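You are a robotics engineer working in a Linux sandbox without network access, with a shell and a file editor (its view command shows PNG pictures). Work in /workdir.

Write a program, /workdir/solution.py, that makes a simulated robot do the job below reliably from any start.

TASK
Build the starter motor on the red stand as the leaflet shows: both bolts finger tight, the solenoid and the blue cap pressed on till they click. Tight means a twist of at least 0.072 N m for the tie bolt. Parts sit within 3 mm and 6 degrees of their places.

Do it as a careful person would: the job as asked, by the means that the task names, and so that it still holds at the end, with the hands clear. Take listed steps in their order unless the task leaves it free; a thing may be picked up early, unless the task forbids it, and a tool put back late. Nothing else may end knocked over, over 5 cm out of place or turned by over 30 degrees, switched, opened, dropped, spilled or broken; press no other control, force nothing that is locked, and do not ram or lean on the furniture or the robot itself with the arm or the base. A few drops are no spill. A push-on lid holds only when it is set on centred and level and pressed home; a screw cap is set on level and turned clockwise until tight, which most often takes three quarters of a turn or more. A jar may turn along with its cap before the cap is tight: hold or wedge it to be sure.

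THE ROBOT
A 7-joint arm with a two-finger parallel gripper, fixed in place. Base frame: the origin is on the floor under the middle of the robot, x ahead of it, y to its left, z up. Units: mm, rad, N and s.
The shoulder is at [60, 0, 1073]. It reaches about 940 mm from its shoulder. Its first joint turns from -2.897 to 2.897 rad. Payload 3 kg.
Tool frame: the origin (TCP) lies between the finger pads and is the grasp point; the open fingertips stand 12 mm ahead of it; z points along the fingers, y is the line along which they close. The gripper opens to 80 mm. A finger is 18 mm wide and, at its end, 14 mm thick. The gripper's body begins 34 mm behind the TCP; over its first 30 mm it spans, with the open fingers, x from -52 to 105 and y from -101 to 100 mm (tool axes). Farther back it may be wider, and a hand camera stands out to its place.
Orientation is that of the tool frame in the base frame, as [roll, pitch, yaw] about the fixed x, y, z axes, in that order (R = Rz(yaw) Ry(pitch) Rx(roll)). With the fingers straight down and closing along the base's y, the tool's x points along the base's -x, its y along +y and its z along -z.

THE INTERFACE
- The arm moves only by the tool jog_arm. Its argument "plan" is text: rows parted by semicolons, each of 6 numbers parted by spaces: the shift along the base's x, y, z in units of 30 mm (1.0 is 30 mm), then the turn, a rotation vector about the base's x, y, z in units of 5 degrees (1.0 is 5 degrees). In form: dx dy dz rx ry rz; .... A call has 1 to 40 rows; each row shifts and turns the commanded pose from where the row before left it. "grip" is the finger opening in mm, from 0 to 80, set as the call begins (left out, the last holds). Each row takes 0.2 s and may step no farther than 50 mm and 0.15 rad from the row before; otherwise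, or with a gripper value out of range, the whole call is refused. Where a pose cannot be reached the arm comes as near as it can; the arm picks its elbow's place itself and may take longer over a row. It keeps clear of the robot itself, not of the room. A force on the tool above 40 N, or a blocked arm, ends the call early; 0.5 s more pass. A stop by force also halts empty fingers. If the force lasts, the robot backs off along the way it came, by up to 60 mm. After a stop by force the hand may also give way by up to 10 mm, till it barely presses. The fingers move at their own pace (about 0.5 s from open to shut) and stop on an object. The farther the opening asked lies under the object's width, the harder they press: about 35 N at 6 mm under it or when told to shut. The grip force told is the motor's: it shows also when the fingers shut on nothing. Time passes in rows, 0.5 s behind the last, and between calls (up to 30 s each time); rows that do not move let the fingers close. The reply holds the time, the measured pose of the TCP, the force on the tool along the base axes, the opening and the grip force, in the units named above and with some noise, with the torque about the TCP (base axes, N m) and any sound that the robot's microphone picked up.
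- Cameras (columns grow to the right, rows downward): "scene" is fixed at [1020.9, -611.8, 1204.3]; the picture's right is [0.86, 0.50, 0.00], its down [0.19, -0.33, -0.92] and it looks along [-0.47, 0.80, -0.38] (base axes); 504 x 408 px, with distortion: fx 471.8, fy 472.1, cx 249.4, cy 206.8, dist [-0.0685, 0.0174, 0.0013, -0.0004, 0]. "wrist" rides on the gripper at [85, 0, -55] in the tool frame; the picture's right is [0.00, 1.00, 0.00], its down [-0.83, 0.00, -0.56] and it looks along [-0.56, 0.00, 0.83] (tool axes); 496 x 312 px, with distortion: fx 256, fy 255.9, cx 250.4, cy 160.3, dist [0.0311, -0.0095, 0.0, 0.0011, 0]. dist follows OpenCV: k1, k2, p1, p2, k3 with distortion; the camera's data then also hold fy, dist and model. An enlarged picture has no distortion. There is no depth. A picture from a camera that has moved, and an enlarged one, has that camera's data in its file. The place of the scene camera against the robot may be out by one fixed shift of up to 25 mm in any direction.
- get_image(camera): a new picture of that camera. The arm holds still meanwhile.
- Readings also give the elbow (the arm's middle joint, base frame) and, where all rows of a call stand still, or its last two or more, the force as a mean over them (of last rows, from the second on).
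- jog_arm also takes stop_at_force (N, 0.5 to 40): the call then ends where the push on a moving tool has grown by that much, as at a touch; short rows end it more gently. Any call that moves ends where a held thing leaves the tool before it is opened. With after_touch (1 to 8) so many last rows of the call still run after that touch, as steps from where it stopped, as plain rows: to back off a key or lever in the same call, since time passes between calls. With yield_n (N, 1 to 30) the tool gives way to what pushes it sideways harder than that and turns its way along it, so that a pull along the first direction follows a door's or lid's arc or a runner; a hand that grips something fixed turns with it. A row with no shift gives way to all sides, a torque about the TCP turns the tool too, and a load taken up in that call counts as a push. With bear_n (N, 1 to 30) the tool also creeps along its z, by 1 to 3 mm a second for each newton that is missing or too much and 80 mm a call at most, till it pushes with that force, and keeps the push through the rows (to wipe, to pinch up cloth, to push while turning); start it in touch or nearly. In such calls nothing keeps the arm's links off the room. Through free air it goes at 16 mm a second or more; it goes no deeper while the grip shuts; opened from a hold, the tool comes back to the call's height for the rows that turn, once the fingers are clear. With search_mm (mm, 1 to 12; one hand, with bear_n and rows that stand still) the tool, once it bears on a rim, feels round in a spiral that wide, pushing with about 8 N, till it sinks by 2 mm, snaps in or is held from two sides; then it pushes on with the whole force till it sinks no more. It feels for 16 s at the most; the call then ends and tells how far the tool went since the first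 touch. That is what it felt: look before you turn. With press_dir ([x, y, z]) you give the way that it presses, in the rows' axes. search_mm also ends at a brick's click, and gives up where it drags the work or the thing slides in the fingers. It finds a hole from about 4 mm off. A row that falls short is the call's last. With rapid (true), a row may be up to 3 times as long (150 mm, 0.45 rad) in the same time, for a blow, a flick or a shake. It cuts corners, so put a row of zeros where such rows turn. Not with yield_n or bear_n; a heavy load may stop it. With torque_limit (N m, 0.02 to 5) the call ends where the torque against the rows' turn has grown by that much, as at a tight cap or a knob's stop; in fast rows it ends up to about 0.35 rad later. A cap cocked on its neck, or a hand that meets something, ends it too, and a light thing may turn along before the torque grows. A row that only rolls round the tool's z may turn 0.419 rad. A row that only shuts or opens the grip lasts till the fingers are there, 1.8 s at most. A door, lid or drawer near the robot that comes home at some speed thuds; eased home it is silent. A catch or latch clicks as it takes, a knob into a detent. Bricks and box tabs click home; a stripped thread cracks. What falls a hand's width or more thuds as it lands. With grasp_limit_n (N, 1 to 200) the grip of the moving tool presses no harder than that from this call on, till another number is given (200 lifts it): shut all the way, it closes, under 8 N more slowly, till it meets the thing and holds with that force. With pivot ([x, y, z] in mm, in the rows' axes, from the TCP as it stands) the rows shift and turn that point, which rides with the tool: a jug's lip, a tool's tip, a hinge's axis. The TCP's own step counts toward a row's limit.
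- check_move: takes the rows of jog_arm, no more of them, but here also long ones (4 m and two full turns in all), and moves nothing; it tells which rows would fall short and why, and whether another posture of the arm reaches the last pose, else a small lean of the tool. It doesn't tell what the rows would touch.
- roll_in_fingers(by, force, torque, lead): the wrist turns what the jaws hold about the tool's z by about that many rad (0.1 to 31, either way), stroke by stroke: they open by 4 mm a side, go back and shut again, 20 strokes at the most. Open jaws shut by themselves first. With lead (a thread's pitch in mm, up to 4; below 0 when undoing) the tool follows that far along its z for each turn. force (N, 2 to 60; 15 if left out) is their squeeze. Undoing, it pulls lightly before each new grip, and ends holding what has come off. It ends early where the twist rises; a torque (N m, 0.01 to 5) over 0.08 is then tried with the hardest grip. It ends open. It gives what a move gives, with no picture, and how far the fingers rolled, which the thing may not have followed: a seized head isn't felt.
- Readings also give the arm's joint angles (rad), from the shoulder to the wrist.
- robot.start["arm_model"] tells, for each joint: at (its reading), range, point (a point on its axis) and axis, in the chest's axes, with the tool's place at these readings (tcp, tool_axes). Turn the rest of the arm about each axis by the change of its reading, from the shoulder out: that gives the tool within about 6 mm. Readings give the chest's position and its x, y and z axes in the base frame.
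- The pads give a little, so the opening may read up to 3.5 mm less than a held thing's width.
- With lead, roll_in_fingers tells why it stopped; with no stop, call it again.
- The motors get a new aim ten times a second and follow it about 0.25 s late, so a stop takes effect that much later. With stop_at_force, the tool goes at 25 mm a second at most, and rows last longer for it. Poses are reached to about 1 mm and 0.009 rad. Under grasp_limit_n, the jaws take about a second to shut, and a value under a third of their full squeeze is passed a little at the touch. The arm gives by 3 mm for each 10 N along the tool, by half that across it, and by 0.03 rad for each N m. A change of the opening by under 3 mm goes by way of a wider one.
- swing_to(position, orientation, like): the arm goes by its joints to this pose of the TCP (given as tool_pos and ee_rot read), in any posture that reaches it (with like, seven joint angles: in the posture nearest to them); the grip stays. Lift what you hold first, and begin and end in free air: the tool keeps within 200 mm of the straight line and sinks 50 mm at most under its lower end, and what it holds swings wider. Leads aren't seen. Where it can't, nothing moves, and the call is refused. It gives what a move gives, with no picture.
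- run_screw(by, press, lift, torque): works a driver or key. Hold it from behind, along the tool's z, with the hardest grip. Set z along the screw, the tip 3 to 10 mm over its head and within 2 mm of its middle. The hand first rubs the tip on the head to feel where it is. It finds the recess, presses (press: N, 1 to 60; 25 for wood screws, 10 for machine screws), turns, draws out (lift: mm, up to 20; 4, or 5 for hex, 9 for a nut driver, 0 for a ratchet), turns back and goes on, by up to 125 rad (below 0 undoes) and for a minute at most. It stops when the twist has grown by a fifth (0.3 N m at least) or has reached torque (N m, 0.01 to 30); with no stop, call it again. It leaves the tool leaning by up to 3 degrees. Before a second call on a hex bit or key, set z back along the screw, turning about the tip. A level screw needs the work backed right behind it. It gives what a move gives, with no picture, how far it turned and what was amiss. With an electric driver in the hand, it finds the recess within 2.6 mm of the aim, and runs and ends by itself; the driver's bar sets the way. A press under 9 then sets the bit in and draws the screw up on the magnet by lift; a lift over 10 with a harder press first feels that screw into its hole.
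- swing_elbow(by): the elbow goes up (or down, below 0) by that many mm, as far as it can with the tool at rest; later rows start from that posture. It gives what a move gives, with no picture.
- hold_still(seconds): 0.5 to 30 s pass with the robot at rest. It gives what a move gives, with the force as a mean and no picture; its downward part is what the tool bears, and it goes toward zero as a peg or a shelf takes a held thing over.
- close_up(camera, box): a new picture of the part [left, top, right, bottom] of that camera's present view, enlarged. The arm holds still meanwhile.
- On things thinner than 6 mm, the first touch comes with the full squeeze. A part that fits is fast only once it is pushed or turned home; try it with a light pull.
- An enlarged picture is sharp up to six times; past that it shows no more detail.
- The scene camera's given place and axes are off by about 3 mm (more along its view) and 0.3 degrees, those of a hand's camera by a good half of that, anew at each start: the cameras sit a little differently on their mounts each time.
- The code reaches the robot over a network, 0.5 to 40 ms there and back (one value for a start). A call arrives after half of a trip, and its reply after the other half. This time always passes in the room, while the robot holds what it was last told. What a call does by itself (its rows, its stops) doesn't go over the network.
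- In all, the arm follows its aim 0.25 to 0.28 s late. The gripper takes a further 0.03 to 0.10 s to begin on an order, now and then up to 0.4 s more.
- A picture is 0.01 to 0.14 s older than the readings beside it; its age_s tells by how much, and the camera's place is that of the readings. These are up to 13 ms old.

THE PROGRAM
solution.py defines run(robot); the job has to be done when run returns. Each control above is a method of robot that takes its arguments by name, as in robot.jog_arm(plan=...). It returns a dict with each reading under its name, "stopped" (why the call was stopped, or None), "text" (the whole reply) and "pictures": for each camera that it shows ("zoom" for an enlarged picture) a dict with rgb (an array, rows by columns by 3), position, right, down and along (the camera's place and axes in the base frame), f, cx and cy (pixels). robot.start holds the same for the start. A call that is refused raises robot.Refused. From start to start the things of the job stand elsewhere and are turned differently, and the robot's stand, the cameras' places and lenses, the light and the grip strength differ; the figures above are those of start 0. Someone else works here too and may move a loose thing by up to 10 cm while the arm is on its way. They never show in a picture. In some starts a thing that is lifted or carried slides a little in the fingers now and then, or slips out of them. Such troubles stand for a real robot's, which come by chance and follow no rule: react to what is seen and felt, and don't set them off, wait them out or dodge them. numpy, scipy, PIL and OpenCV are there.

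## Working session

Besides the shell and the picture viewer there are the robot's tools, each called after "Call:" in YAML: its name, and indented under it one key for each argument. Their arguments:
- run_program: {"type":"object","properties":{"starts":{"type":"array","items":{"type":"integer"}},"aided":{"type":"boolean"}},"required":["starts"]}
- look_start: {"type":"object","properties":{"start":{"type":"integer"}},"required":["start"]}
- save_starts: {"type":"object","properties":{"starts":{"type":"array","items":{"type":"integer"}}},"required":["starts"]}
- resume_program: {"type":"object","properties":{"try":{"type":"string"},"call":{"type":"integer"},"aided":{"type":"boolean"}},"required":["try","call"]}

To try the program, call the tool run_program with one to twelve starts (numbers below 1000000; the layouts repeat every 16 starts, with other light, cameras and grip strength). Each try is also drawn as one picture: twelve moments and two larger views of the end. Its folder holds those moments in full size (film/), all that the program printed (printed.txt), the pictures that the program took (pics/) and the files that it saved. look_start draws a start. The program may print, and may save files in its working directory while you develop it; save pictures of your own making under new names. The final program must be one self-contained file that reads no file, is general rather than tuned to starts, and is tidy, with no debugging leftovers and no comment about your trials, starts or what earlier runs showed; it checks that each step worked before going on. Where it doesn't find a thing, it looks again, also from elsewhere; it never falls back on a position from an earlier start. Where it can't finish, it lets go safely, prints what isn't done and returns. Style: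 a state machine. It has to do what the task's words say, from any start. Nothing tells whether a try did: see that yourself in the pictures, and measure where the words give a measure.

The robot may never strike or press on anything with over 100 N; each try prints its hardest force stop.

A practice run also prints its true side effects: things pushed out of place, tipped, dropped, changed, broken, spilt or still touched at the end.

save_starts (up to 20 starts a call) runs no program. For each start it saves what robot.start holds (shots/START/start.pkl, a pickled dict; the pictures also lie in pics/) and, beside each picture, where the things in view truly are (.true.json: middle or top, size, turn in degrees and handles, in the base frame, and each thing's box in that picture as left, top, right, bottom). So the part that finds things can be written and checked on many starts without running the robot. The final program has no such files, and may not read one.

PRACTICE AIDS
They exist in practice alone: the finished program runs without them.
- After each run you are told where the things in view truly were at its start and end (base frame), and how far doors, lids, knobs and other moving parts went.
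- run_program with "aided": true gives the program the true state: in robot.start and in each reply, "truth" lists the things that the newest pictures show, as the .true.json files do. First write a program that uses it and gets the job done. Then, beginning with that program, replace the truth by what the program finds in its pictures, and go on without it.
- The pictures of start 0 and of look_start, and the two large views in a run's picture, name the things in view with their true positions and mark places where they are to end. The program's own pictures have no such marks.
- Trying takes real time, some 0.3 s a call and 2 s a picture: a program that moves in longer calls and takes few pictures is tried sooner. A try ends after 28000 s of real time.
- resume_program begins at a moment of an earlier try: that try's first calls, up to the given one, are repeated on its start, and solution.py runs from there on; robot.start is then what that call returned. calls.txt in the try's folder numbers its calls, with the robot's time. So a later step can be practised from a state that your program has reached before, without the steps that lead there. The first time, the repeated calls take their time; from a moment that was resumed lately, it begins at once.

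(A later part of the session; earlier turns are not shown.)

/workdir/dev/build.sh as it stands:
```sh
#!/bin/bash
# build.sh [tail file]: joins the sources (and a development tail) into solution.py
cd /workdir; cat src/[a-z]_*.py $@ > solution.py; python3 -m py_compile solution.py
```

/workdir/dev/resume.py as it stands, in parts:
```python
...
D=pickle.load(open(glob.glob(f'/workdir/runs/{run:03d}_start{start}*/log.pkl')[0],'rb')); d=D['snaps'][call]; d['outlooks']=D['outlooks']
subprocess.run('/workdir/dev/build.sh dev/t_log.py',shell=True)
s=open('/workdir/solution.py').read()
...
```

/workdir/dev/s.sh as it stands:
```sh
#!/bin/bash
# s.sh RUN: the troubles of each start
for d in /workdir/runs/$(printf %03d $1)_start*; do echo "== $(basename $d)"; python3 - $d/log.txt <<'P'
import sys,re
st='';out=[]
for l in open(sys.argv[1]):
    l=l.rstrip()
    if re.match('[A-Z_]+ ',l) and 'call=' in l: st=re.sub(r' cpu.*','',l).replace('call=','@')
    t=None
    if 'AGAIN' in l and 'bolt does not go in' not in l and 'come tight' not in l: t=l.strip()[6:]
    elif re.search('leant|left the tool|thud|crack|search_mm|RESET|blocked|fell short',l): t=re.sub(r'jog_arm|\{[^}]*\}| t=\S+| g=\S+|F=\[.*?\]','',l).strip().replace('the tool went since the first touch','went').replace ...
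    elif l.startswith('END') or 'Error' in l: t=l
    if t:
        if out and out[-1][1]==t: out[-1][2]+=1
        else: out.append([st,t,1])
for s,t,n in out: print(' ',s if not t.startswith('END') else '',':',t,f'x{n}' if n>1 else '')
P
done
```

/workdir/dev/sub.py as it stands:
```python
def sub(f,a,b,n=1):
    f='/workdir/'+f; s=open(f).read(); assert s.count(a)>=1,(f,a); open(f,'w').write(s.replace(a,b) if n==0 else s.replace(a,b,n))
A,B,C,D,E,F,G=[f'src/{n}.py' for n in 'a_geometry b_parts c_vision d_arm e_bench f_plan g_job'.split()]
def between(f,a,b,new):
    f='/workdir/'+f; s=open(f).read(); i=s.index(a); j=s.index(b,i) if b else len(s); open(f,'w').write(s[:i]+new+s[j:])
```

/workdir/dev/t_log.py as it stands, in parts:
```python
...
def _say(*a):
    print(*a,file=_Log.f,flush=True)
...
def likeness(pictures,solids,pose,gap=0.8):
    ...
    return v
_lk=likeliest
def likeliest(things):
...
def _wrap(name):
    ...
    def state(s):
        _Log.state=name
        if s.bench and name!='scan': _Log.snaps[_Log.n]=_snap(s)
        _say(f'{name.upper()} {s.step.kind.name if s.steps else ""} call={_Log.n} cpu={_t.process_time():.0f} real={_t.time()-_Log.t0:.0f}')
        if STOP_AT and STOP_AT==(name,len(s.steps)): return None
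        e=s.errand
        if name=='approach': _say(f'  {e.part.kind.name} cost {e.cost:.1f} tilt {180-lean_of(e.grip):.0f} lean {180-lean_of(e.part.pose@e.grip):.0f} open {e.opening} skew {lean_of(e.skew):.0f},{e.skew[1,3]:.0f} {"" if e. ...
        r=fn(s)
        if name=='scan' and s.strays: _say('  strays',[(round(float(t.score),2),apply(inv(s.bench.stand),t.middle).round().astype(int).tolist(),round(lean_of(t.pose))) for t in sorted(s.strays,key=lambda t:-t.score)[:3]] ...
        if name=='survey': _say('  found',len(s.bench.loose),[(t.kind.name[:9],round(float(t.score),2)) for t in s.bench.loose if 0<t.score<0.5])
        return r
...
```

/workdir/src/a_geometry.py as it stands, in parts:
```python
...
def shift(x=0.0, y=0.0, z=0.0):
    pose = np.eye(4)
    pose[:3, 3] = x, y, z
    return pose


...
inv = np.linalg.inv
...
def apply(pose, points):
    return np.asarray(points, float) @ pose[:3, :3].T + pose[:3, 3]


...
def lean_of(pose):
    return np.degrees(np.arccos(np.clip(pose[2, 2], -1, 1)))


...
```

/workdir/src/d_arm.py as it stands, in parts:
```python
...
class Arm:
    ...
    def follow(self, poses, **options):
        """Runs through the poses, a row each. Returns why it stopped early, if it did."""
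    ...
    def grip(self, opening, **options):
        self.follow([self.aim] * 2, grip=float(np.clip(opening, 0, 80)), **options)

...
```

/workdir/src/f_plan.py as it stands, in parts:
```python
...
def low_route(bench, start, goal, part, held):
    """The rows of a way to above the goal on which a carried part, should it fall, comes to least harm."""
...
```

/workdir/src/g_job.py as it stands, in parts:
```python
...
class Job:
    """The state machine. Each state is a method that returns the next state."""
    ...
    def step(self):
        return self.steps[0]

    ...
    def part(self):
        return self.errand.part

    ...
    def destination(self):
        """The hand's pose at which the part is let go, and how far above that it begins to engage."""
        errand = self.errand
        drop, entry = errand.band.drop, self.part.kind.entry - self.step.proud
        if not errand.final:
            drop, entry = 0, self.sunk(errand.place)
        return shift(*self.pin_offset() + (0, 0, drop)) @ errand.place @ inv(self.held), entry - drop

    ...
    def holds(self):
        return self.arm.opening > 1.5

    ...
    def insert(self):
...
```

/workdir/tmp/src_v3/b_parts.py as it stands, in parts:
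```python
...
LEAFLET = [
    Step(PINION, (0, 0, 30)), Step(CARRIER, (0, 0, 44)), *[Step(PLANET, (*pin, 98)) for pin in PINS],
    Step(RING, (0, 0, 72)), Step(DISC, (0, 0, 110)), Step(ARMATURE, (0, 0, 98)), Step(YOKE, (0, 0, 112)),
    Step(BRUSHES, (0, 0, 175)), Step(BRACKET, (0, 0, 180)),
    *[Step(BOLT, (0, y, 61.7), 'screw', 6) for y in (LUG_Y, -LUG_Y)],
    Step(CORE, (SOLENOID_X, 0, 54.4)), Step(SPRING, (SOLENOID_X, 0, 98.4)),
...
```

```bash
cd /workdir && cat src/c_vision.py
```

```text
# ---------------------------------------------------------------------------- pictures

def sample(image, pixels):
    flat = pixels.reshape(-1, 2).astype(np.float32)
    padded = np.vstack([flat, np.zeros((1024 - len(flat) % 1024, 2), np.float32)])
    values = cv2.remap(image, padded.reshape(-1, 1024, 2), None, cv2.INTER_LINEAR,
                       borderMode=cv2.BORDER_REPLICATE)
    return values.reshape(len(padded), -1)[:len(flat)].reshape(pixels.shape[:-1] + image.shape[2:])


def peaks(image, count, apart):
    """The values and pixels of an image's highest peaks."""
    image, found = image.copy(), []
    for _ in range(count):
        _, value, _, pixel = cv2.minMaxLoc(image)
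        found.append((value, pixel))
        cv2.circle(image, pixel, apart, -1, -1)
    return found


def edge_field(tones):
    """Per pixel: the edge's strength (0 to 1) times the cos and sin of twice its normal's angle."""
    gx = cv2.Sobel(tones, cv2.CV_32F, 1, 0, scale=1 / 8)
    gy = cv2.Sobel(tones, cv2.CV_32F, 0, 1, scale=1 / 8)
    mean = np.full(3, 1 / 3, np.float32)
    cos, sin = (gx * gx - gy * gy) @ mean, (2 * gx * gy) @ mean
    return np.dstack([cos, sin]) / (np.hypot(cos, sin)[..., None] + 0.02 ** 2)


class Picture:
    """An enlarged picture with its camera's pose; mount corrects that pose."""

    def __init__(self, data, mount=np.eye(4), screens=()):
        self.rgb, self.f = data['rgb'], data['f']
        self.middle = np.array([data['cx'], data['cy']])
        self.told = shift(*data['position'])
        axes = np.column_stack([data['right'], data['down'], data['along']])
        self.told[:3, :3] = Rotation.from_matrix(axes).as_matrix()
        self.pose = self.told @ mount
        self.screens = list(screens)

    @property
    def eye(self):
        return self.pose[:3, 3]

    def pixels(self, in_camera):
        return self.middle + self.f * in_camera[..., :2] / np.maximum(in_camera[..., 2:], 1)

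    def project(self, points):
        return self.pixels(apply(inv(self.pose), points))

    def on_level(self, pixels, z):
        """Where the pixels' rays meet the level plane at height z."""
        flat = (np.asarray(pixels, float) - self.middle) / self.f
        rays = flat @ self.pose[:3, :2].T + self.pose[:3, 2]
        return self.eye + rays * (z - self.eye[2]) / np.minimum(rays[..., 2:], -0.05)

    def holds(self, pixels, margin=3):
        limit = np.array(self.rgb.shape[1::-1]) - 1 - margin
        return ((pixels > margin) & (pixels < limit)).all(-1)

    def scale_at(self, points):
        """Pixels per mm."""
        return self.f / np.maximum((points - self.eye) @ self.pose[:3, 2], 1)

    @cached_property
    def tones(self):
        """Logarithmic colours, in which an edge is as plain in the shade as in the light."""
        return np.log(cv2.GaussianBlur(self.rgb.astype(np.float32), (0, 0), 0.9) + 25)

    @cached_property
    def edges(self):
        return edge_field(self.tones)

    @cached_property
    def hues(self):
        """Per pixel: how much redder than green it is, and how much greener than blue."""
        return self.tones[..., :2] - self.tones[..., 1:]

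    def mask(self, shapes):
        """The pixels that show the convex hulls of these sets of points."""
        mask = np.zeros(self.rgb.shape[:2], np.uint8)
        for points in shapes:
            if (self.scale_at(points) < self.f).all():
                cv2.fillConvexPoly(mask, cv2.convexHull(self.project(points).astype(np.int32)), 1)
        return mask

    def keep_new_edges(self, earlier, level, known):
        """Wipes out the edges that an earlier picture from here shows too, and those of known shapes."""
        pixels = np.dstack(np.indices(self.rgb.shape[:2])[::-1])
        there = earlier.project(self.on_level(pixels, level))
        new, old = (np.sqrt(strength / (1 - strength))
                    for strength in (norm(self.edges, axis=2), sample(norm(earlier.edges, axis=2), there)))
        old[(self.mask(known) > 0) | ~earlier.holds(there)] = 100
        gain = new - cv2.dilate(old, np.ones((5, 5)))
        self.edges = self.edges * np.clip(1.5 * gain - 0.4, 0, 1)[..., None]

    def wipe_known_edges(self):
        """Wipes out the edges of the things that are known to be in view."""
        known = np.zeros(self.rgb.shape[:2], np.uint8)
        for solids, pose in self.screens:
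            columns, rows = self.outline(solids, pose, 1)[1].round().astype(int).T
            known[rows, columns] = 1
        width = 3 + 2 * int(1.2 * self.f / (self.eye[2] - BENCH_HEIGHT))
        self.edges = self.edges * (1 - cv2.dilate(known, np.ones((width, width))))[..., None]

    def outline(self, solids, pose, gap):
        back = inv(pose)
        screens = [(others, back @ where) for others, where in self.screens]
        points, directions = outline(solids, apply(back, self.eye), gap, screens)
        pixels = self.project(apply(pose, points))
        along = self.project(apply(pose, points + 0.1 * directions)) - pixels
        lengths = norm(along, axis=1) + 1e-9
        normals = along[:, ::-1] * (1, -1) / lengths[:, None]
        evenly = np.diff(np.floor(np.cumsum(lengths / (0.1 * self.scale_at(apply(pose, points)).max(initial=0.1)))), prepend=0) > 0
        keep = self.holds(pixels) & evenly
        return points[keep], pixels[keep], normals[keep]

    def agreement(self, pixels, normals, blur=0):
        """How well the picture's edges run across the normals at these pixels (-1 to 1)."""
        edges = cv2.GaussianBlur(self.edges, (0, 0), blur) if blur else self.edges
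        nx, ny = np.moveaxis(normals, -1, 0)
        return (sample(edges, pixels) * np.stack([nx * nx - ny * ny, 2 * nx * ny], -1)).sum(-1)

    def nearest_edges(self, pixels, normals, reach):
        """The way along each normal to the likeliest edge (pixels), and that edge's weight."""
        steps = np.arange(-np.ceil(reach) - 2.5, np.ceil(reach) + 3)
        tones = sample(self.tones, pixels[:, None] + normals[:, None] * steps[:, None])
        slope = np.sqrt((np.diff(tones, axis=1) ** 2).mean(2))
        before, here, after = slope[:, :-2], slope[:, 1:-1], slope[:, 2:]
        offsets = steps[1:-2] + 0.5
        merit = np.sqrt(here) * ((here >= before) & (here > after)) * np.exp(-(offsets / reach) ** 2)
        best = np.arange(len(pixels)), merit.argmax(1)
        before, here, after = before[best], here[best], after[best]
        fraction = 0.5 * (after - before) / np.maximum(2 * here - before - after, 1e-6)
        weights = here ** 2 / (here ** 2 + 0.025 ** 2) * (merit[best] > 0)
        return offsets[best[1]] + np.clip(fraction, -1, 1), weights


def edge_equations(picture, solids, pose, reach, gap):
    """Normal equations for the twist of a thing, in its own frame, that lays it on the edges."""
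    points, pixels, normals = picture.outline(solids, pose, gap)
    if len(points) < 10:
        return np.zeros((6, 6)), np.zeros(6)
    scale = picture.scale_at(apply(pose, points)).mean()
    reach = max(reach * scale, 1.2)
    offsets, weights = picture.nearest_edges(pixels, normals, reach)
    weights = weights / (1 + (offsets / (0.7 * reach)) ** 2) ** 2
    nudges = np.diag([1e-2] * 3 + [1e-4] * 3)
    rates = np.column_stack([
        ((picture.project(apply(pose @ twist(nudge), points)) - pixels) * normals).sum(1) / nudge.sum()
        for nudge in nudges])
    return rates.T @ (rates * weights[:, None]) / 20, rates.T @ (offsets * weights) / 20


def fit(pictures, solids, pose, freedom, gap=0.8, reaches=(1.2, 0.8, 0.5, 0.35, 0.25), about=None):
    """Refines a pose. freedom: how far it may be off, as a twist in the frame about, or its own."""
    stiffness = 1 / (np.array(freedom, float) ** 2 + 1e-12)
    link = np.eye(6) if about is None else twist_map(inv(pose) @ about)
    moved = np.zeros(6)
    for reach in reaches:
        a, b = map(sum, zip(*(edge_equations(picture, solids, pose, reach, gap) for picture in pictures)))
        step = np.linalg.solve(link.T @ a @ link + np.diag(stiffness), link.T @ b - stiffness * moved)
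        moved += step
        pose = pose @ twist(link @ step)
    return pose


def likeness(pictures, solids, pose, gap=0.8):
    """The share of a thing's outline that the pictures show at this pose."""
    marks = np.concatenate([p.agreement(*p.outline(solids, pose, gap)[1:]) for p in pictures])
    return marks.sum() / (len(marks) + 10)


def least_likeness(pictures, solids, pose):
    """The likeness of the edges in the direction that shows worst, which no straight edge can feign."""
    shares, counts = [], []
    for picture in pictures:
        _, pixels, normals = picture.outline(solids, pose, 0.8)
        shown = normals.T * picture.agreement(pixels, normals) @ normals
        shares.append(linalg.eigvalsh(shown, normals.T @ normals + 5 * np.eye(2))[0])
        counts.append(len(pixels) + 10)
    return np.average(shares, weights=counts)


LEVEL = np.eye(3)[:2]


def best_shift(pictures, solids, pose, span, axes=LEVEL, gap=1.5):
    """The best pose on a grid of shifts along two axes, and before it its score."""
    steps = np.linspace(-span, span, max(21, int(span)) if span > 3 else 9 if span else 1)
    shifts = np.array(list(itertools.product(steps, steps))) @ axes
    total, count = np.zeros(len(shifts)), 10
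    for picture in pictures:
        points, _, normals = picture.outline(solids, pose, gap)
        blur = picture.scale_at(pose[:3, 3]) * span / len(steps)
        pixels = picture.project(apply(pose, points) + shifts[:, None])
        total, count = total + picture.agreement(pixels, normals, blur).sum(1), count + len(points)
    return total.max() / count, shift(*shifts[total.argmax()]) @ pose


def best_of(scored):
    return max(scored, key=lambda option: option[0])


def search(pictures, solids, pose, span, yaws=(0,), axes=LEVEL, gap=1.5):
    """The best pose on a grid of shifts and of turns about the thing's own axis."""
    return best_of(best_shift(pictures, solids, pose @ turn('z', yaw), span, axes, gap) for yaw in yaws)[1]


def find_near(pictures, kind, pose, span, gap=0.8):
    """The part of this kind that stands within span of the pose, however it is turned."""
    yaws = kind.yaws
    angular = kind.period and not kind.keyed and gap < 1
    body = kind.solids[:1] if kind.keyed else kind.solids[:2]
    pose = search(pictures, body, pose, span, yaws[::2] if angular else (0,), gap=2 * gap)
    if span > 5:
        pose = search(pictures, body, pose, span / 5, gap=2 * gap)
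    if kind.keyed or angular:
        pose = search(pictures[:2], kind.solids, pose, 0.6 * (gap < 1), yaws[::1 + (gap > 1)], gap=3 * gap)
    pose = fit(pictures, kind.solids, pose, (2, 2, 0, 0, 0, kind.spin), gap, (0.7, 0.4, 0.25))
    return Thing(kind, pose, likeness(pictures, kind.solids, pose, gap))


def refit(pictures, kind, pose, span=1.6):
    """The part of this kind that stands about as the pose says."""
    yaws = np.arange(-12, 13, 2) if kind.keyed else kind.yaws
    part = Thing(kind, search(pictures, kind.solids, pose, span, yaws))
    lean = 0.01 * (kind is not BOLT_HEAD)
    part.pose = fit(pictures, kind.solids, part.pose, (1, 1, 1, lean, lean, kind.spin), about=part.neck)
    part.score = likeness(pictures, kind.solids, part.pose)
    return part


def likeliest(things):
    return max(things, key=lambda thing: thing.score)


def find_fallen(pictures, kind, poses):
    """The part of this kind that lies or leans about as one of the poses says."""
    def refined(pose, *reaches):
        swing = min(0.15, 6 / kind.height)
        return fit(pictures, kind.solids, pose, (3, 3, 3, swing, swing, 2 * kind.spin), 1.2, reaches,
                   pose @ shift(z=kind.height / 2))

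    rough, found = [best_shift(pictures, kind.solids, pose, 8 + kind.height / 12, gap=2.5) for pose in poses], []
    for _, pose in sorted(rough, key=lambda option: -option[0])[:6]:
        pose = refined(pose, 2.5, 2, 1.5)
        if 20 < lean_of(pose) < 160:
            axes = np.array([pose[:3, 2], unit(np.cross(pose[:3, 2], (0, 0, 1))) / 7])
            pose = best_of(best_shift(pictures, kind.solids, way, kind.height / 3, axes)
                           for way in (pose, pose @ shift(z=kind.height) @ turn('x', 180)))[1]
        if kind.period:
            pose = search(pictures, kind.solids, pose, 1.5, np.linspace(0, kind.period, 12, False), gap=2)
        pose = refined(pose, 1.5, 1, 0.7, 0.4, 0.25)
        found.append(Thing(kind, pose, least_likeness(pictures, kind.solids, pose)))
    return likeliest(found)


def brass_spots(pictures, bench_hue):
    """Places at which two of the pictures show brass, no larger than a bolt's head."""
    rays = []
    for picture in pictures:
        brass = np.clip((picture.hues - bench_hue) @ (-0.5, 1), 0, 0.4)
        size = 3.5 * picture.f / (picture.eye[2] - BENCH_HEIGHT)
        spots = cv2.GaussianBlur(brass, (0, 0), size) - 1.5 * cv2.GaussianBlur(brass, (0, 0), 3 * size)
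        rays.append([(picture.eye, unit(picture.on_level(pixel, 0) - picture.eye))
                     for value, pixel in peaks(spots, 4, int(4 * size)) if value > 0.02])
    for first, second in itertools.combinations(rays, 2):
        for (eye, ray), (other_eye, other_ray) in itertools.product(first, second):
            near, far = np.linalg.lstsq(np.c_[ray, -other_ray], other_eye - eye, rcond=None)[0]
            ends = eye + near * ray, other_eye + far * other_ray
            if norm(ends[0] - ends[1]) < 6 and ends[0][2] > BENCH_HEIGHT - 10:
                yield np.mean(ends, 0)


def bolt_at(pictures, head, relief):
    """The bolt whose head is at this place, whichever way it points."""
    yaws, leans = np.radians(np.mgrid[0:360:1.5, 0:170:1.5])
    axes = np.dstack([np.cos(yaws) * np.sin(leans), np.sin(yaws) * np.sin(leans), np.cos(leans)])
    shafts, scores = head - axes[:, :, None] * np.arange(12, 142, 8)[:, None], 0
    for picture in pictures:
        pixels = picture.project(shafts)
        normals = unit(pixels[:, :, -1:] - pixels[:, :, :1])[..., ::-1] * (1, -1)
        aside = normals * picture.scale_at(shafts)[..., None] * BOLT.solids[2].radius
        for side in (pixels - aside, pixels + aside):
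            scores = scores + (picture.agreement(side, normals, picture.scale_at(head)) * picture.holds(side)).mean(2)
    borne = (relief.gap(shafts, 0).min(2) < 12) & (shafts[:, :, -1, 2] > relief.floor - 3)
    found = []
    for _, (lean, yaw) in peaks((scores + 1) * borne, 4, 3):
        frame = shift(*head) @ turn('z', 1.5 * yaw) @ turn('y', 1.5 * lean)
        pose = search(pictures, BOLT.solids, frame @ shift(z=-141), 1.5, BOLT.yaws[::3])
        pose = fit(pictures, BOLT.solids, pose, (1, 1, 1, 0.02, 0.02, 0.1), 1.2, (1.5, 1, 0.7, 0.4), frame)
        found.append(Thing(BOLT, pose, likeness(pictures, BOLT.solids, pose)))
    return likeliest(found)


def propped_poses(thing):
    """Poses in which a thing, with one side propped up, would look much the same from where it was seen."""
    kind = thing.kind
    if abs(thing.pose[2, 2]) > 0.99:
        lows = circle(kind.radius, thing.skin()[:, 2].min())[::2] + (*thing.middle[:2], 0)
        angles = (12, 25, 40)
    else:
        lows, angles = apply(thing.pose, [(0, 0, 0), (0, 0, kind.height)]), range(7, 65, 7)
    for low, angle in itertools.product(lows, np.radians(angles)):
        yield twist(np.r_[low, angle * unit(np.cross(thing.middle - low, thing.eye - low))]) @ shift(*-low) @ thing.pose


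def cocked_poses(kind, seat):
    """Poses in which a part may have caught on its way down to its seat."""
    lean = min(20, 400 / kind.height)
    for height in np.linspace(kind.entry, 0, 2 + int(kind.entry / 6)):
        yield seat @ shift(z=height)
    for share, yaw in itertools.product((0.5, 1, 1.7), range(0, 360, 45)):
        yield seat @ shift(z=kind.entry) @ turn('z', yaw) @ turn('y', share * lean) @ turn('z', -yaw)


def find_in_hand(pictures, part, hand):
    """The pose of a part in the fingers, in which it may have spun, slid down or swung."""
    kind, up, across = part.kind, np.array([0.0, 0.0, 1.0]), hand[:3, 1]
    yaws = np.arange(-12, 13, 3) if kind.period and kind is not CAN else (0,)
    if kind is BOLT:
        yaws = np.arange(-30, 30, 6)
    spin = 0.03 * bool(kind.period)
    pose = search(pictures, kind.solids, shift(z=-5) @ part.pose, 7, yaws, np.array([up, 0.2 * across]))
    pose = fit(pictures, kind.solids, pose, (0.5, 0.5, 0.5, 0.01, 0.01, spin), about=shift(*hand[:3, 3]))
    found = [(likeness(pictures, kind.solids, pose), pose)]
    if found[0][0] < 0.42:
        swings = [best_shift(pictures, kind.solids, shift(z=-slid) @ hand @ turn('y', tilt) @ inv(hand) @ part.pose, 9,
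                             np.array([up, 0.6 * np.cross(across, up)]))
                  for tilt in np.arange(-30, 30, min(4, 150 / kind.height)) for slid in (2, 19)]
        for _, pose in sorted(swings, key=lambda swing: -swing[0])[:4]:
            pose = search(pictures, kind.solids, pose, 0, yaws)
            pose = fit(pictures, kind.solids, pose, (1, 1, 1, 0.02, 0.04, 0.02), about=hand)
            found.append((likeness(pictures, kind.solids, pose) - 0.07, pose))
    return best_of(found)[1]


def twist_map(pose):
    """The matrix that carries a small twist from a frame into the frame that pose is given in."""
    axes, origin = pose[:3, :3], pose[:3, 3]
    return np.block([[axes, np.cross(origin, axes.T).T], [np.zeros((3, 3)), axes]])


def fit_mount(pictures, solids, pose):
    """Fits an upright thing together with the way in which the camera sits on the hand."""
    stiffness = 1 / np.array([20, 20, 20, 1e-6, 1e-6, 0.1, 3, 3, 3, 0.005, 0.005, 0.005]) ** 2
    moved = np.zeros(12)
    for span in (10, 3, 0, 0, 0):
        matrix, vector = np.diag(stiffness), -stiffness * moved
        for picture in pictures:
            own = pose
            if span:
                own = search([picture], solids, pose, span, axes=picture.pose[:3, :2].T, gap=3)
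                own = fit([picture], solids, own, (3, 3, 3, 0, 0, 0.03), 2, (1.2, 0.7, 0.4))
            a, b = edge_equations(picture, solids, own, 0.3, 1.2)
            apart = inv(pose) @ own
            b = b + a @ np.r_[apart[:3, 3], rotation_between(np.eye(4), apart)]
            link = np.hstack([np.eye(6), -twist_map(inv(pose) @ picture.pose)])
            matrix, vector = matrix + link.T @ a @ link, vector + link.T @ b
        step = np.linalg.solve(matrix, vector)
        moved += step
        pose = pose @ twist(step[:6])
        for picture in pictures:
            picture.pose = picture.pose @ twist(step[6:])
    return pose, inv(pictures[0].told) @ pictures[0].pose


class Chart:
    """A level grid of 1 mm cells on which pictures are laid."""

    def __init__(self, frame, x_range, y_range):
        self.frame = frame @ shift(x_range[0], y_range[0])
        self.size = np.array([np.ptp(x_range), np.ptp(y_range)])

    def lay(self, picture, image):
        """The image as it falls on the grid: the patch, its valid cells and its first cell."""
        height, width = image.shape[:2]
        corners = np.array([(0, 0), (width, 0), (width, height), (0, height)], float)
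        cells = apply(inv(self.frame), picture.on_level(corners, self.frame[2, 3]))[:, :2]
        low, high = (np.clip(v, -150, self.size + 150).astype(int) for v in (cells.min(0), cells.max(0)))
        lens = np.array([[picture.f, 0, picture.middle[0]], [0, picture.f, picture.middle[1]], [0, 0, 1]])
        warp = lens @ (inv(picture.pose) @ self.frame @ shift(*low))[:3, [0, 1, 3]]
        patch, valid = (cv2.warpPerspective(source, warp, tuple(np.maximum(high - low, 8)), borderMode=border,
                                            flags=cv2.INTER_LINEAR | cv2.WARP_INVERSE_MAP)
                        for source, border in ((image, cv2.BORDER_REPLICATE),
                                               (np.ones((height, width), np.float32), cv2.BORDER_CONSTANT)))
        return patch, valid, low

    def paste(self, patch, first, scale=1.0):
        return cv2.warpAffine(patch, np.c_[np.eye(2) * scale, first], tuple(self.size))

    def circle_scores(self, pictures, circle_sets):
        """For each set of circles (radius, height): how plainly it shows around each cell."""
        sums = np.zeros((len(circle_sets), 2, *self.size[::-1]), np.float32)
        for picture in pictures:
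            tones, valid, low = self.lay(picture, picture.tones)
            edges = edge_field(tones) * valid[..., None]
            eye = apply(inv(self.frame), picture.eye)
            for (total, seen), circles in zip(sums, circle_sets):
                for radius, height in circles:
                    scale = 1 - height / eye[2]
                    half = int(radius / scale) + 3
                    spots = np.arange(-half, half + 1) + 1j * np.arange(-half, half + 1)[:, None]
                    ring = np.exp(-(abs(spots) - radius / scale) ** 2)
                    ring = ring / ring.sum() * np.exp(2j * np.angle(spots))
                    score = cv2.filter2D(edges[..., 0], -1, ring.real) + cv2.filter2D(edges[..., 1], -1, ring.imag)
                    weight = cv2.blur(valid, ring.shape, borderType=cv2.BORDER_CONSTANT) ** 4
                    first = eye[:2] + (low - eye[:2]) * scale
                    total += self.paste(score * weight, first, scale)
                    seen += self.paste(weight, first, scale)
        return [total / (seen + 0.3 * len(circles)) for (total, seen), circles in zip(sums, circle_sets)]

    def peaks(self, score, count, apart=14):
        """The poses of the highest peaks, with their scores."""
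        return [(value, self.frame @ shift(*cell)) for value, cell in peaks(score, count, apart)]


def red_patches(picture):
    """Places within reach, at the stand's height, where the picture shows red; the largest first."""
    redness = picture.hues @ (1, -1.2)
    mask = (redness > np.median(redness) + 0.25).astype(np.uint8)
    _, _, stats, middles = cv2.connectedComponentsWithStats(cv2.morphologyEx(mask, cv2.MORPH_CLOSE, np.ones((5, 5))))
    places = picture.on_level(middles[1:], BENCH_HEIGHT + 35)
    areas = stats[1:, cv2.CC_STAT_AREA] / picture.scale_at(places) ** 2
    return [places[i] for i in np.argsort(-areas)
            if 2000 < areas[i] < 35000 and 300 < norm((places[i] - SHOULDER)[:2]) < 820]
```

```bash
cd /workdir && dev/s.sh 27 | cut -c1-150 | head -170; nproc; cat dev/p6.py
```

```text
== 027_start48
  BACK_OFF pinion drive @79 : the part could not be gripped 
  INSERT planet gear @157 : #163  4  p=[580.5, 294.6, 851.2]  w=16.4 went: [-2.7, -3.7, -0.6] 
  LOSE planet gear @169 : the part was lost 
  INSERT planet gear @183 : #186  4  p=[586.7, 296.4, 866.9]  w=16.1 went: [2.7, -1.6, -0.2] 
  INSERT planet gear @183 : the part would not go in 
  INSERT planet gear @188 : #194  4  p=[581.4, 294.3, 855.9]  w=16.1 went: [-2.0, -3.3, -11.0] | stopped in row 4: SANK; RESET 
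  LOSE planet gear @200 : the part was lost 
  INSERT planet gear @217 : #223  4  p=[581.3, 295.7, 854.4]  w=16.4 went: [-1.8, -1.4, -11.6] | stopped in row 4: SANK; RESET 
  INSPECT planet gear @247 : the part does not sit right 
  INSERT planet gear @263 : #268  4  p=[599.4, 279.4, 856.9]  w=16.0 went: [-2.9, -2.6, -11.0] | stopped in row 4: SANK; RESET 
  TAKE tie bolt @404 : #408  12  p=[517.5, 467.4, 926.9]  w=0.0 stopped in row 7: the held thing left the tool; RESET 
  LOSE tie bolt @408 : the part was lost 
   : END left=5 call=565 cpu=287 real=1468 
== 027_start49
  INSERT pinion drive @90 : #94  4  p=[678.6, 84.7, 834.6]  w=23.1 went: [-1.5, 0.0, -0.4] | stopped in row 4: SANK; RESET 
  CARRY bearing disc @215 : #216  25  p=[784.7, 79.4, 819.9]  w=0.2 stopped in row 13: the held thing left the tool; RESET 
  LOSE bearing disc @216 : the part was lost 
   : END left=0 call=557 cpu=151 real=1467 
== 027_start51
  CARRY bearing disc @206 : #207  33  p=[643.9, 363.5, 784.9]  w=0.1 stopped in row 17: the held thing left the tool; RESET 
  LOSE bearing disc @207 : the part was lost 
  INSERT armature @254 : #260  4  p=[494.9, 468.3, 928.0]  w=23.5 went: [2.3, -2.0, -0.3] 
  TAKE tie bolt @381 : #386  12  p=[378.6, 679.1, 926.9]  w=0.1 stopped in row 8: the held thing left the tool; RESET 
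  LOSE tie bolt @386 : the part was lost 
  BACK_OFF tie bolt @411 : the part could not be gripped x6
   : END left=5 call=474 cpu=175 real=1195 
== 027_start53
  APPROACH planet carrier @106 : the part was not where it had been seen 
  LOSE planet carrier @112 : the part was lost 
  CHOOSE planet carrier @226 : parts are missing x2
   : END left=16 call=351 cpu=197 real=931 
== 027_start54
   : END left=0 call=509 cpu=140 real=1392 
== 027_start55
  INSERT armature @228 : #233  4  p=[423.1, 536.9, 931.2]  w=23.5 went: [2.5, -2.1, -0.1] 
  INSERT brush ring @274 : #279  4  p=[422.3, 541.0, 938.5]  w=46.7 went: [1.3, 0.8, -0.1] 
  TAKE return spring @473 : #475  9  p=[294.3, 716.9, 820.8]  w=26.5 the wrist leant on something, up to 16 N 
  TAKE return spring @473 : #476  2  p=[294.3, 716.9, 820.8]  w=10.4 the wrist leant on something, up to 17 N 
  CARRY return spring @476 : #477  40  p=[460.6, 499.9, 903.0]  w=10.0 the wrist leant on something, up to 9 N 
   : END left=0 call=540 cpu=153 real=1513 
== 027_start56
  APPROACH planet gear @164 : the part was not where it had been seen 
  CARRY brush ring @272 : #273  40  p=[442.9, 287.5, 770.5]  w=0.0 stopped in row 18: the held thing left the tool; RESET 
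  LOSE brush ring @273 : the part was lost 
  CARRY tie bolt @339 : #340  37  p=[467.7, 584.1, 902.6]  w=0.2 stopped in row 21: the held thing left the tool; RESET 
  LOSE tie bolt @340 : the part was lost 
   : END left=5 call=401 cpu=186 real=1117 
== 027_start58
  INSERT planet gear @152 : #155  4  p=[444.2, 438.5, 856.4]  w=16.9 went: [-0.1, 0.0, -9.3] | stopped in row 4: SANK; RESET 
  INSERT planet gear @173 : #176  4  p=[459.6, 420.0, 857.2]  w=16.1 went: [-0.5, -2.0, -1.4] 
  INSPECT planet gear @178 : the part does not sit right 
  INSERT planet gear @193 : #198  4  p=[459.8, 423.3, 857.3]  w=16.4 went: [-0.4, -0.3, -9.7] | stopped in row 4: SANK; RESET 
  INSPECT planet gear @201 : the part does not sit right 
   : END left=0 call=578 cpu=157 real=1544 
== 027_start59
  INSERT planet gear @156 : #159  4  p=[297.7, 512.0, 852.6]  w=16.9 went: [-3.1, 1.4, -0.2] 
  INSPECT planet gear @187 : the part does not sit right x2
  CARRY brush ring @319 : #320  40  p=[251.6, 425.4, 914.1]  w=0.0 stopped in row 33: the held thing left the tool; RESET 
  LOSE brush ring @320 : the part was lost 
  CARRY brush ring @342 : #343  30  p=[249.8, 424.8, 957.9]  w=0.0 heard: thud | stopped in row 16: the held thing left the tool; RESET 
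  LOSE brush ring @343 : the part was lost 
  CARRY brush ring @365 : #366  30  p=[251.1, 421.2, 834.8]  w=0.0 stopped in row 10: the held thing left the tool; RESET 
  LOSE brush ring @366 : the part was lost 
   : END left=5 call=543 cpu=222 real=1440 
== 027_start60
  APPROACH planet gear @148 : the part was not where it had been seen 
  LOSE planet gear @154 : the part was lost 
  INSPECT planet gear @205 : the part does not sit right x2
  INSERT bearing disc @311 : #314  4  p=[630.3, -63.9, 869.3]  w=20.8 went: [0.2, 1.1, 0.1] | stops so far: 1, the hardest at 40 N | stopped in row 4:
  LOSE armature @331 : #333  9  p=[631.9, -64.5, 1000.6]  w=17.7 heard: thud, thud | stops so far: 1, the hardest at 40 N 
  LOSE armature @331 : the part was lost 
   : END left=10 call=376 cpu=144 real=960 
== 027_start61
  CARRY planet gear @132 : #133  31  p=[307.1, 451.7, 793.8]  w=0.0 stopped in row 15: the held thing left the tool; RESET 
  LOSE planet gear @133 : the part was lost 
  CARRY rear bracket @336 : #337  30  p=[557.1, 297.1, 808.9]  w=0.1 stopped in row 10: the held thing left the tool; RESET 
  LOSE rear bracket @337 : the part was lost 
  TAKE tie bolt @423 : #427  12  p=[308.3, 608.2, 937.2]  w=0.0 stopped in row 9: the held thing left the tool; RESET 
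  LOSE tie bolt @427 : the part was lost 
  BACK_OFF tie bolt @464 : the part could not be gripped x6
   : END left=5 call=524 cpu=224 real=1298 
== 027_start62
  INSERT pinion drive @93 : #98  4  p=[632.1, 86.9, 833.1]  w=22.7 went: [1.7, 2.2, -0.8] | stopped in row 4: SANK; RESET 
  APPROACH planet gear @173 : #174  20  p=[785.2, 409.3, 841.0]  w=80.0 stops so far: 1, the hardest at 48 N | stopped in row 16: the force on the too
  DRAW_BACK planet gear @174 : the arm met something on its way 
  INSERT armature @251 : #254  4  p=[630.2, 82.7, 928.3]  w=23.7 went: [0.0, -2.7, -0.6] | stops so far: 1, the hardest at 48 N 
   : END left=6 call=352 cpu=121 real=1036 
2
from p1 import *
rng=np.random.default_rng(int(sys.argv[1])); N=int(sys.argv[2]); idx=list(map(int,sys.argv[3:]))
def at_step(l,i):
    b=first_bench(l)
    for st in LEAFLET[:i]:
        t=next(t for t in b.loose if t.kind is st.kind); t.pose=b.stand@shift(*st.seat); b.loose.remove(t); b.fitted.append(t)
    return b
for i in idx:
  st=LEAFLET[i]; k=st.kind
  for rest in [r for r in k.rests if lean_of(r)>1]:
    for _ in range(N):
        l=rng.integers(16); b=at_step(l,i); t=next(t for t in b.loose if t.kind is k); p0=t.pose[:3,3].copy(); R=b.relief(t)
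        while True:
            p=p0+(b.stand[:3,3]-p0)*rng.random()+rng.normal(size=3)*60; p[2]=b.height
            t.pose=shift(*p)@turn('z',rng.random()*360)@rest@turn('z',rng.random()*360 if k is not CARRIER else 30)
            if not R.covers(t.skin(),0): break
        out=f'{k.name} L{l} lean {lean_of(rest):.0f} at {apply(inv(b.stand),t.middle)[:2].round()} dir {yaw_of(inv(b.stand)@t.pose@turn("y",-90)):.0f}:'; t0=time.time()
        for _ in range(4):
            e=plan_step(b,st)
            if not e.part: out+=' NONE'; break
            e.part.parked+=bool(e.band); out+=f' [{"fit" if e.final else "park "+e.part.kind.name[-5:]+str(round(lean_of(e.place))) if e.band else ("drag" if e.drags else "push")+str((inv(b.stand)@(e.place-e.part.pose))[:2,3].round())} c{e.cost:.0f} w{e.band and e.band.width} z{e.grip[2,3]:.0f} {180-lean_of(e.part.pose@e.grip):.0f}>{180-lean_of(e.place@e.grip):.0f}]'
            e.part.pose=e.place
            if e.final or round(lean_of(e.place),1) in (70,62,95): break
        print(out,round(time.time()-t0),flush=True)
```

```bash
cd /workdir && python3 - <<'P'
import sys; sys.path.insert(0,'dev')
from sub import *
T='dev/t_log.py'
sub(T,"""_lk=likeliest""","""_ll=least_likeness
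def least_likeness(pictures,solids,pose):
    likeness(pictures,solids,pose); return _ll(pictures,solids,pose)
_lk=likeliest""")
sub(T,"""        r=fn(s)
""","""        if name=='rake': _say(f'  STROKE {e.part.kind.name} cost {e.cost:.1f} drags {e.drags} lean {180-lean_of(e.part.pose@e.grip):.0f} by {(inv(s.bench.stand)@(e.place-e.part.pose))[:2,3].round()}')
        r=fn(s)
""")
sub(T,"""lean {180-lean_of(e.part.pose@e.grip):.0f} open""","""lean {180-lean_of(e.part.pose@e.grip):.0f}>{180-lean_of(e.place@e.grip):.0f} partlean {lean_of(e.part.pose):.0f}>{lean_of(e.place):.0f} w{e.band.width} z{e.grip[2,3]:.0f} open""")
open('dev/t_drop.py','w').write('''

# ======== development tail: practises the recovery by letting parts go on the way
import zlib as _zz
_carry0=Job.carry; _H=dict(done=set(),rng=None)
def _idx(j): return next(i for i,s in enumerate(LEAFLET) if s is j.step)
def _carry(s):
    if _H['rng'] is None:
        _H['rng']=rng=np.random.default_rng(_zz.crc32(str(s.robot.start['tool_pos']).encode()+str(s.robot.start['ft_force']).encode()))
        _H['set']=PLANS[rng.integers(len(PLANS))]; _say('  AGAIN harness plan',_H['set'])
    i=_idx(s); rng=_H['rng']; arm=s.arm
    if i in _H['set'] and i not in _H['done'] and s.errand.final and s.holds():
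        _H['done'].add(i); home,entry=s.destination()
        rows=low_route(s.bench,arm.aim,shift(z=entry+8)@home,s.part,s.held); r=int(rng.integers(len(rows)//4,len(rows)-2))
        _say(f'  AGAIN HARNESS drops {s.part.kind.name} at row {r}/{len(rows)} stand {apply(inv(s.bench.stand),(rows[r]@s.held)[:3,3]).round()}')
        if not arm.follow(rows[:r]):
            arm.follow([rows[r]]*2,grip=float(min(arm.opening+8,80))); arm.grip(0)
        return s.lose
    return _carry0(s)
Job.carry=_carry
_let0=Job.let_go
def _let(s):
    _let0(s); i=_idx(s); _say('  AGAIN GAVE UP',s.trouble); print('gave up',s.step.kind.name,s.trouble)
    if i<13 and not isinstance(s.trouble,s.robot.Refused):
        s.steps=LEAFLET[13:16]; s.trouble=None; s.tries.clear(); s.held=None; s.arm.sounds=''; _H['set']=(*_H.get('set',()),13,14)
        return s.choose
Job.let_go=_let
PLANS=[(0,1,13,14),(1,7,14),(0,7,11),(7,12,13),(11,13,14)]
''')
P
dev/build.sh dev/t_log.py dev/t_drop.py && echo ok
```

```text
ok
```

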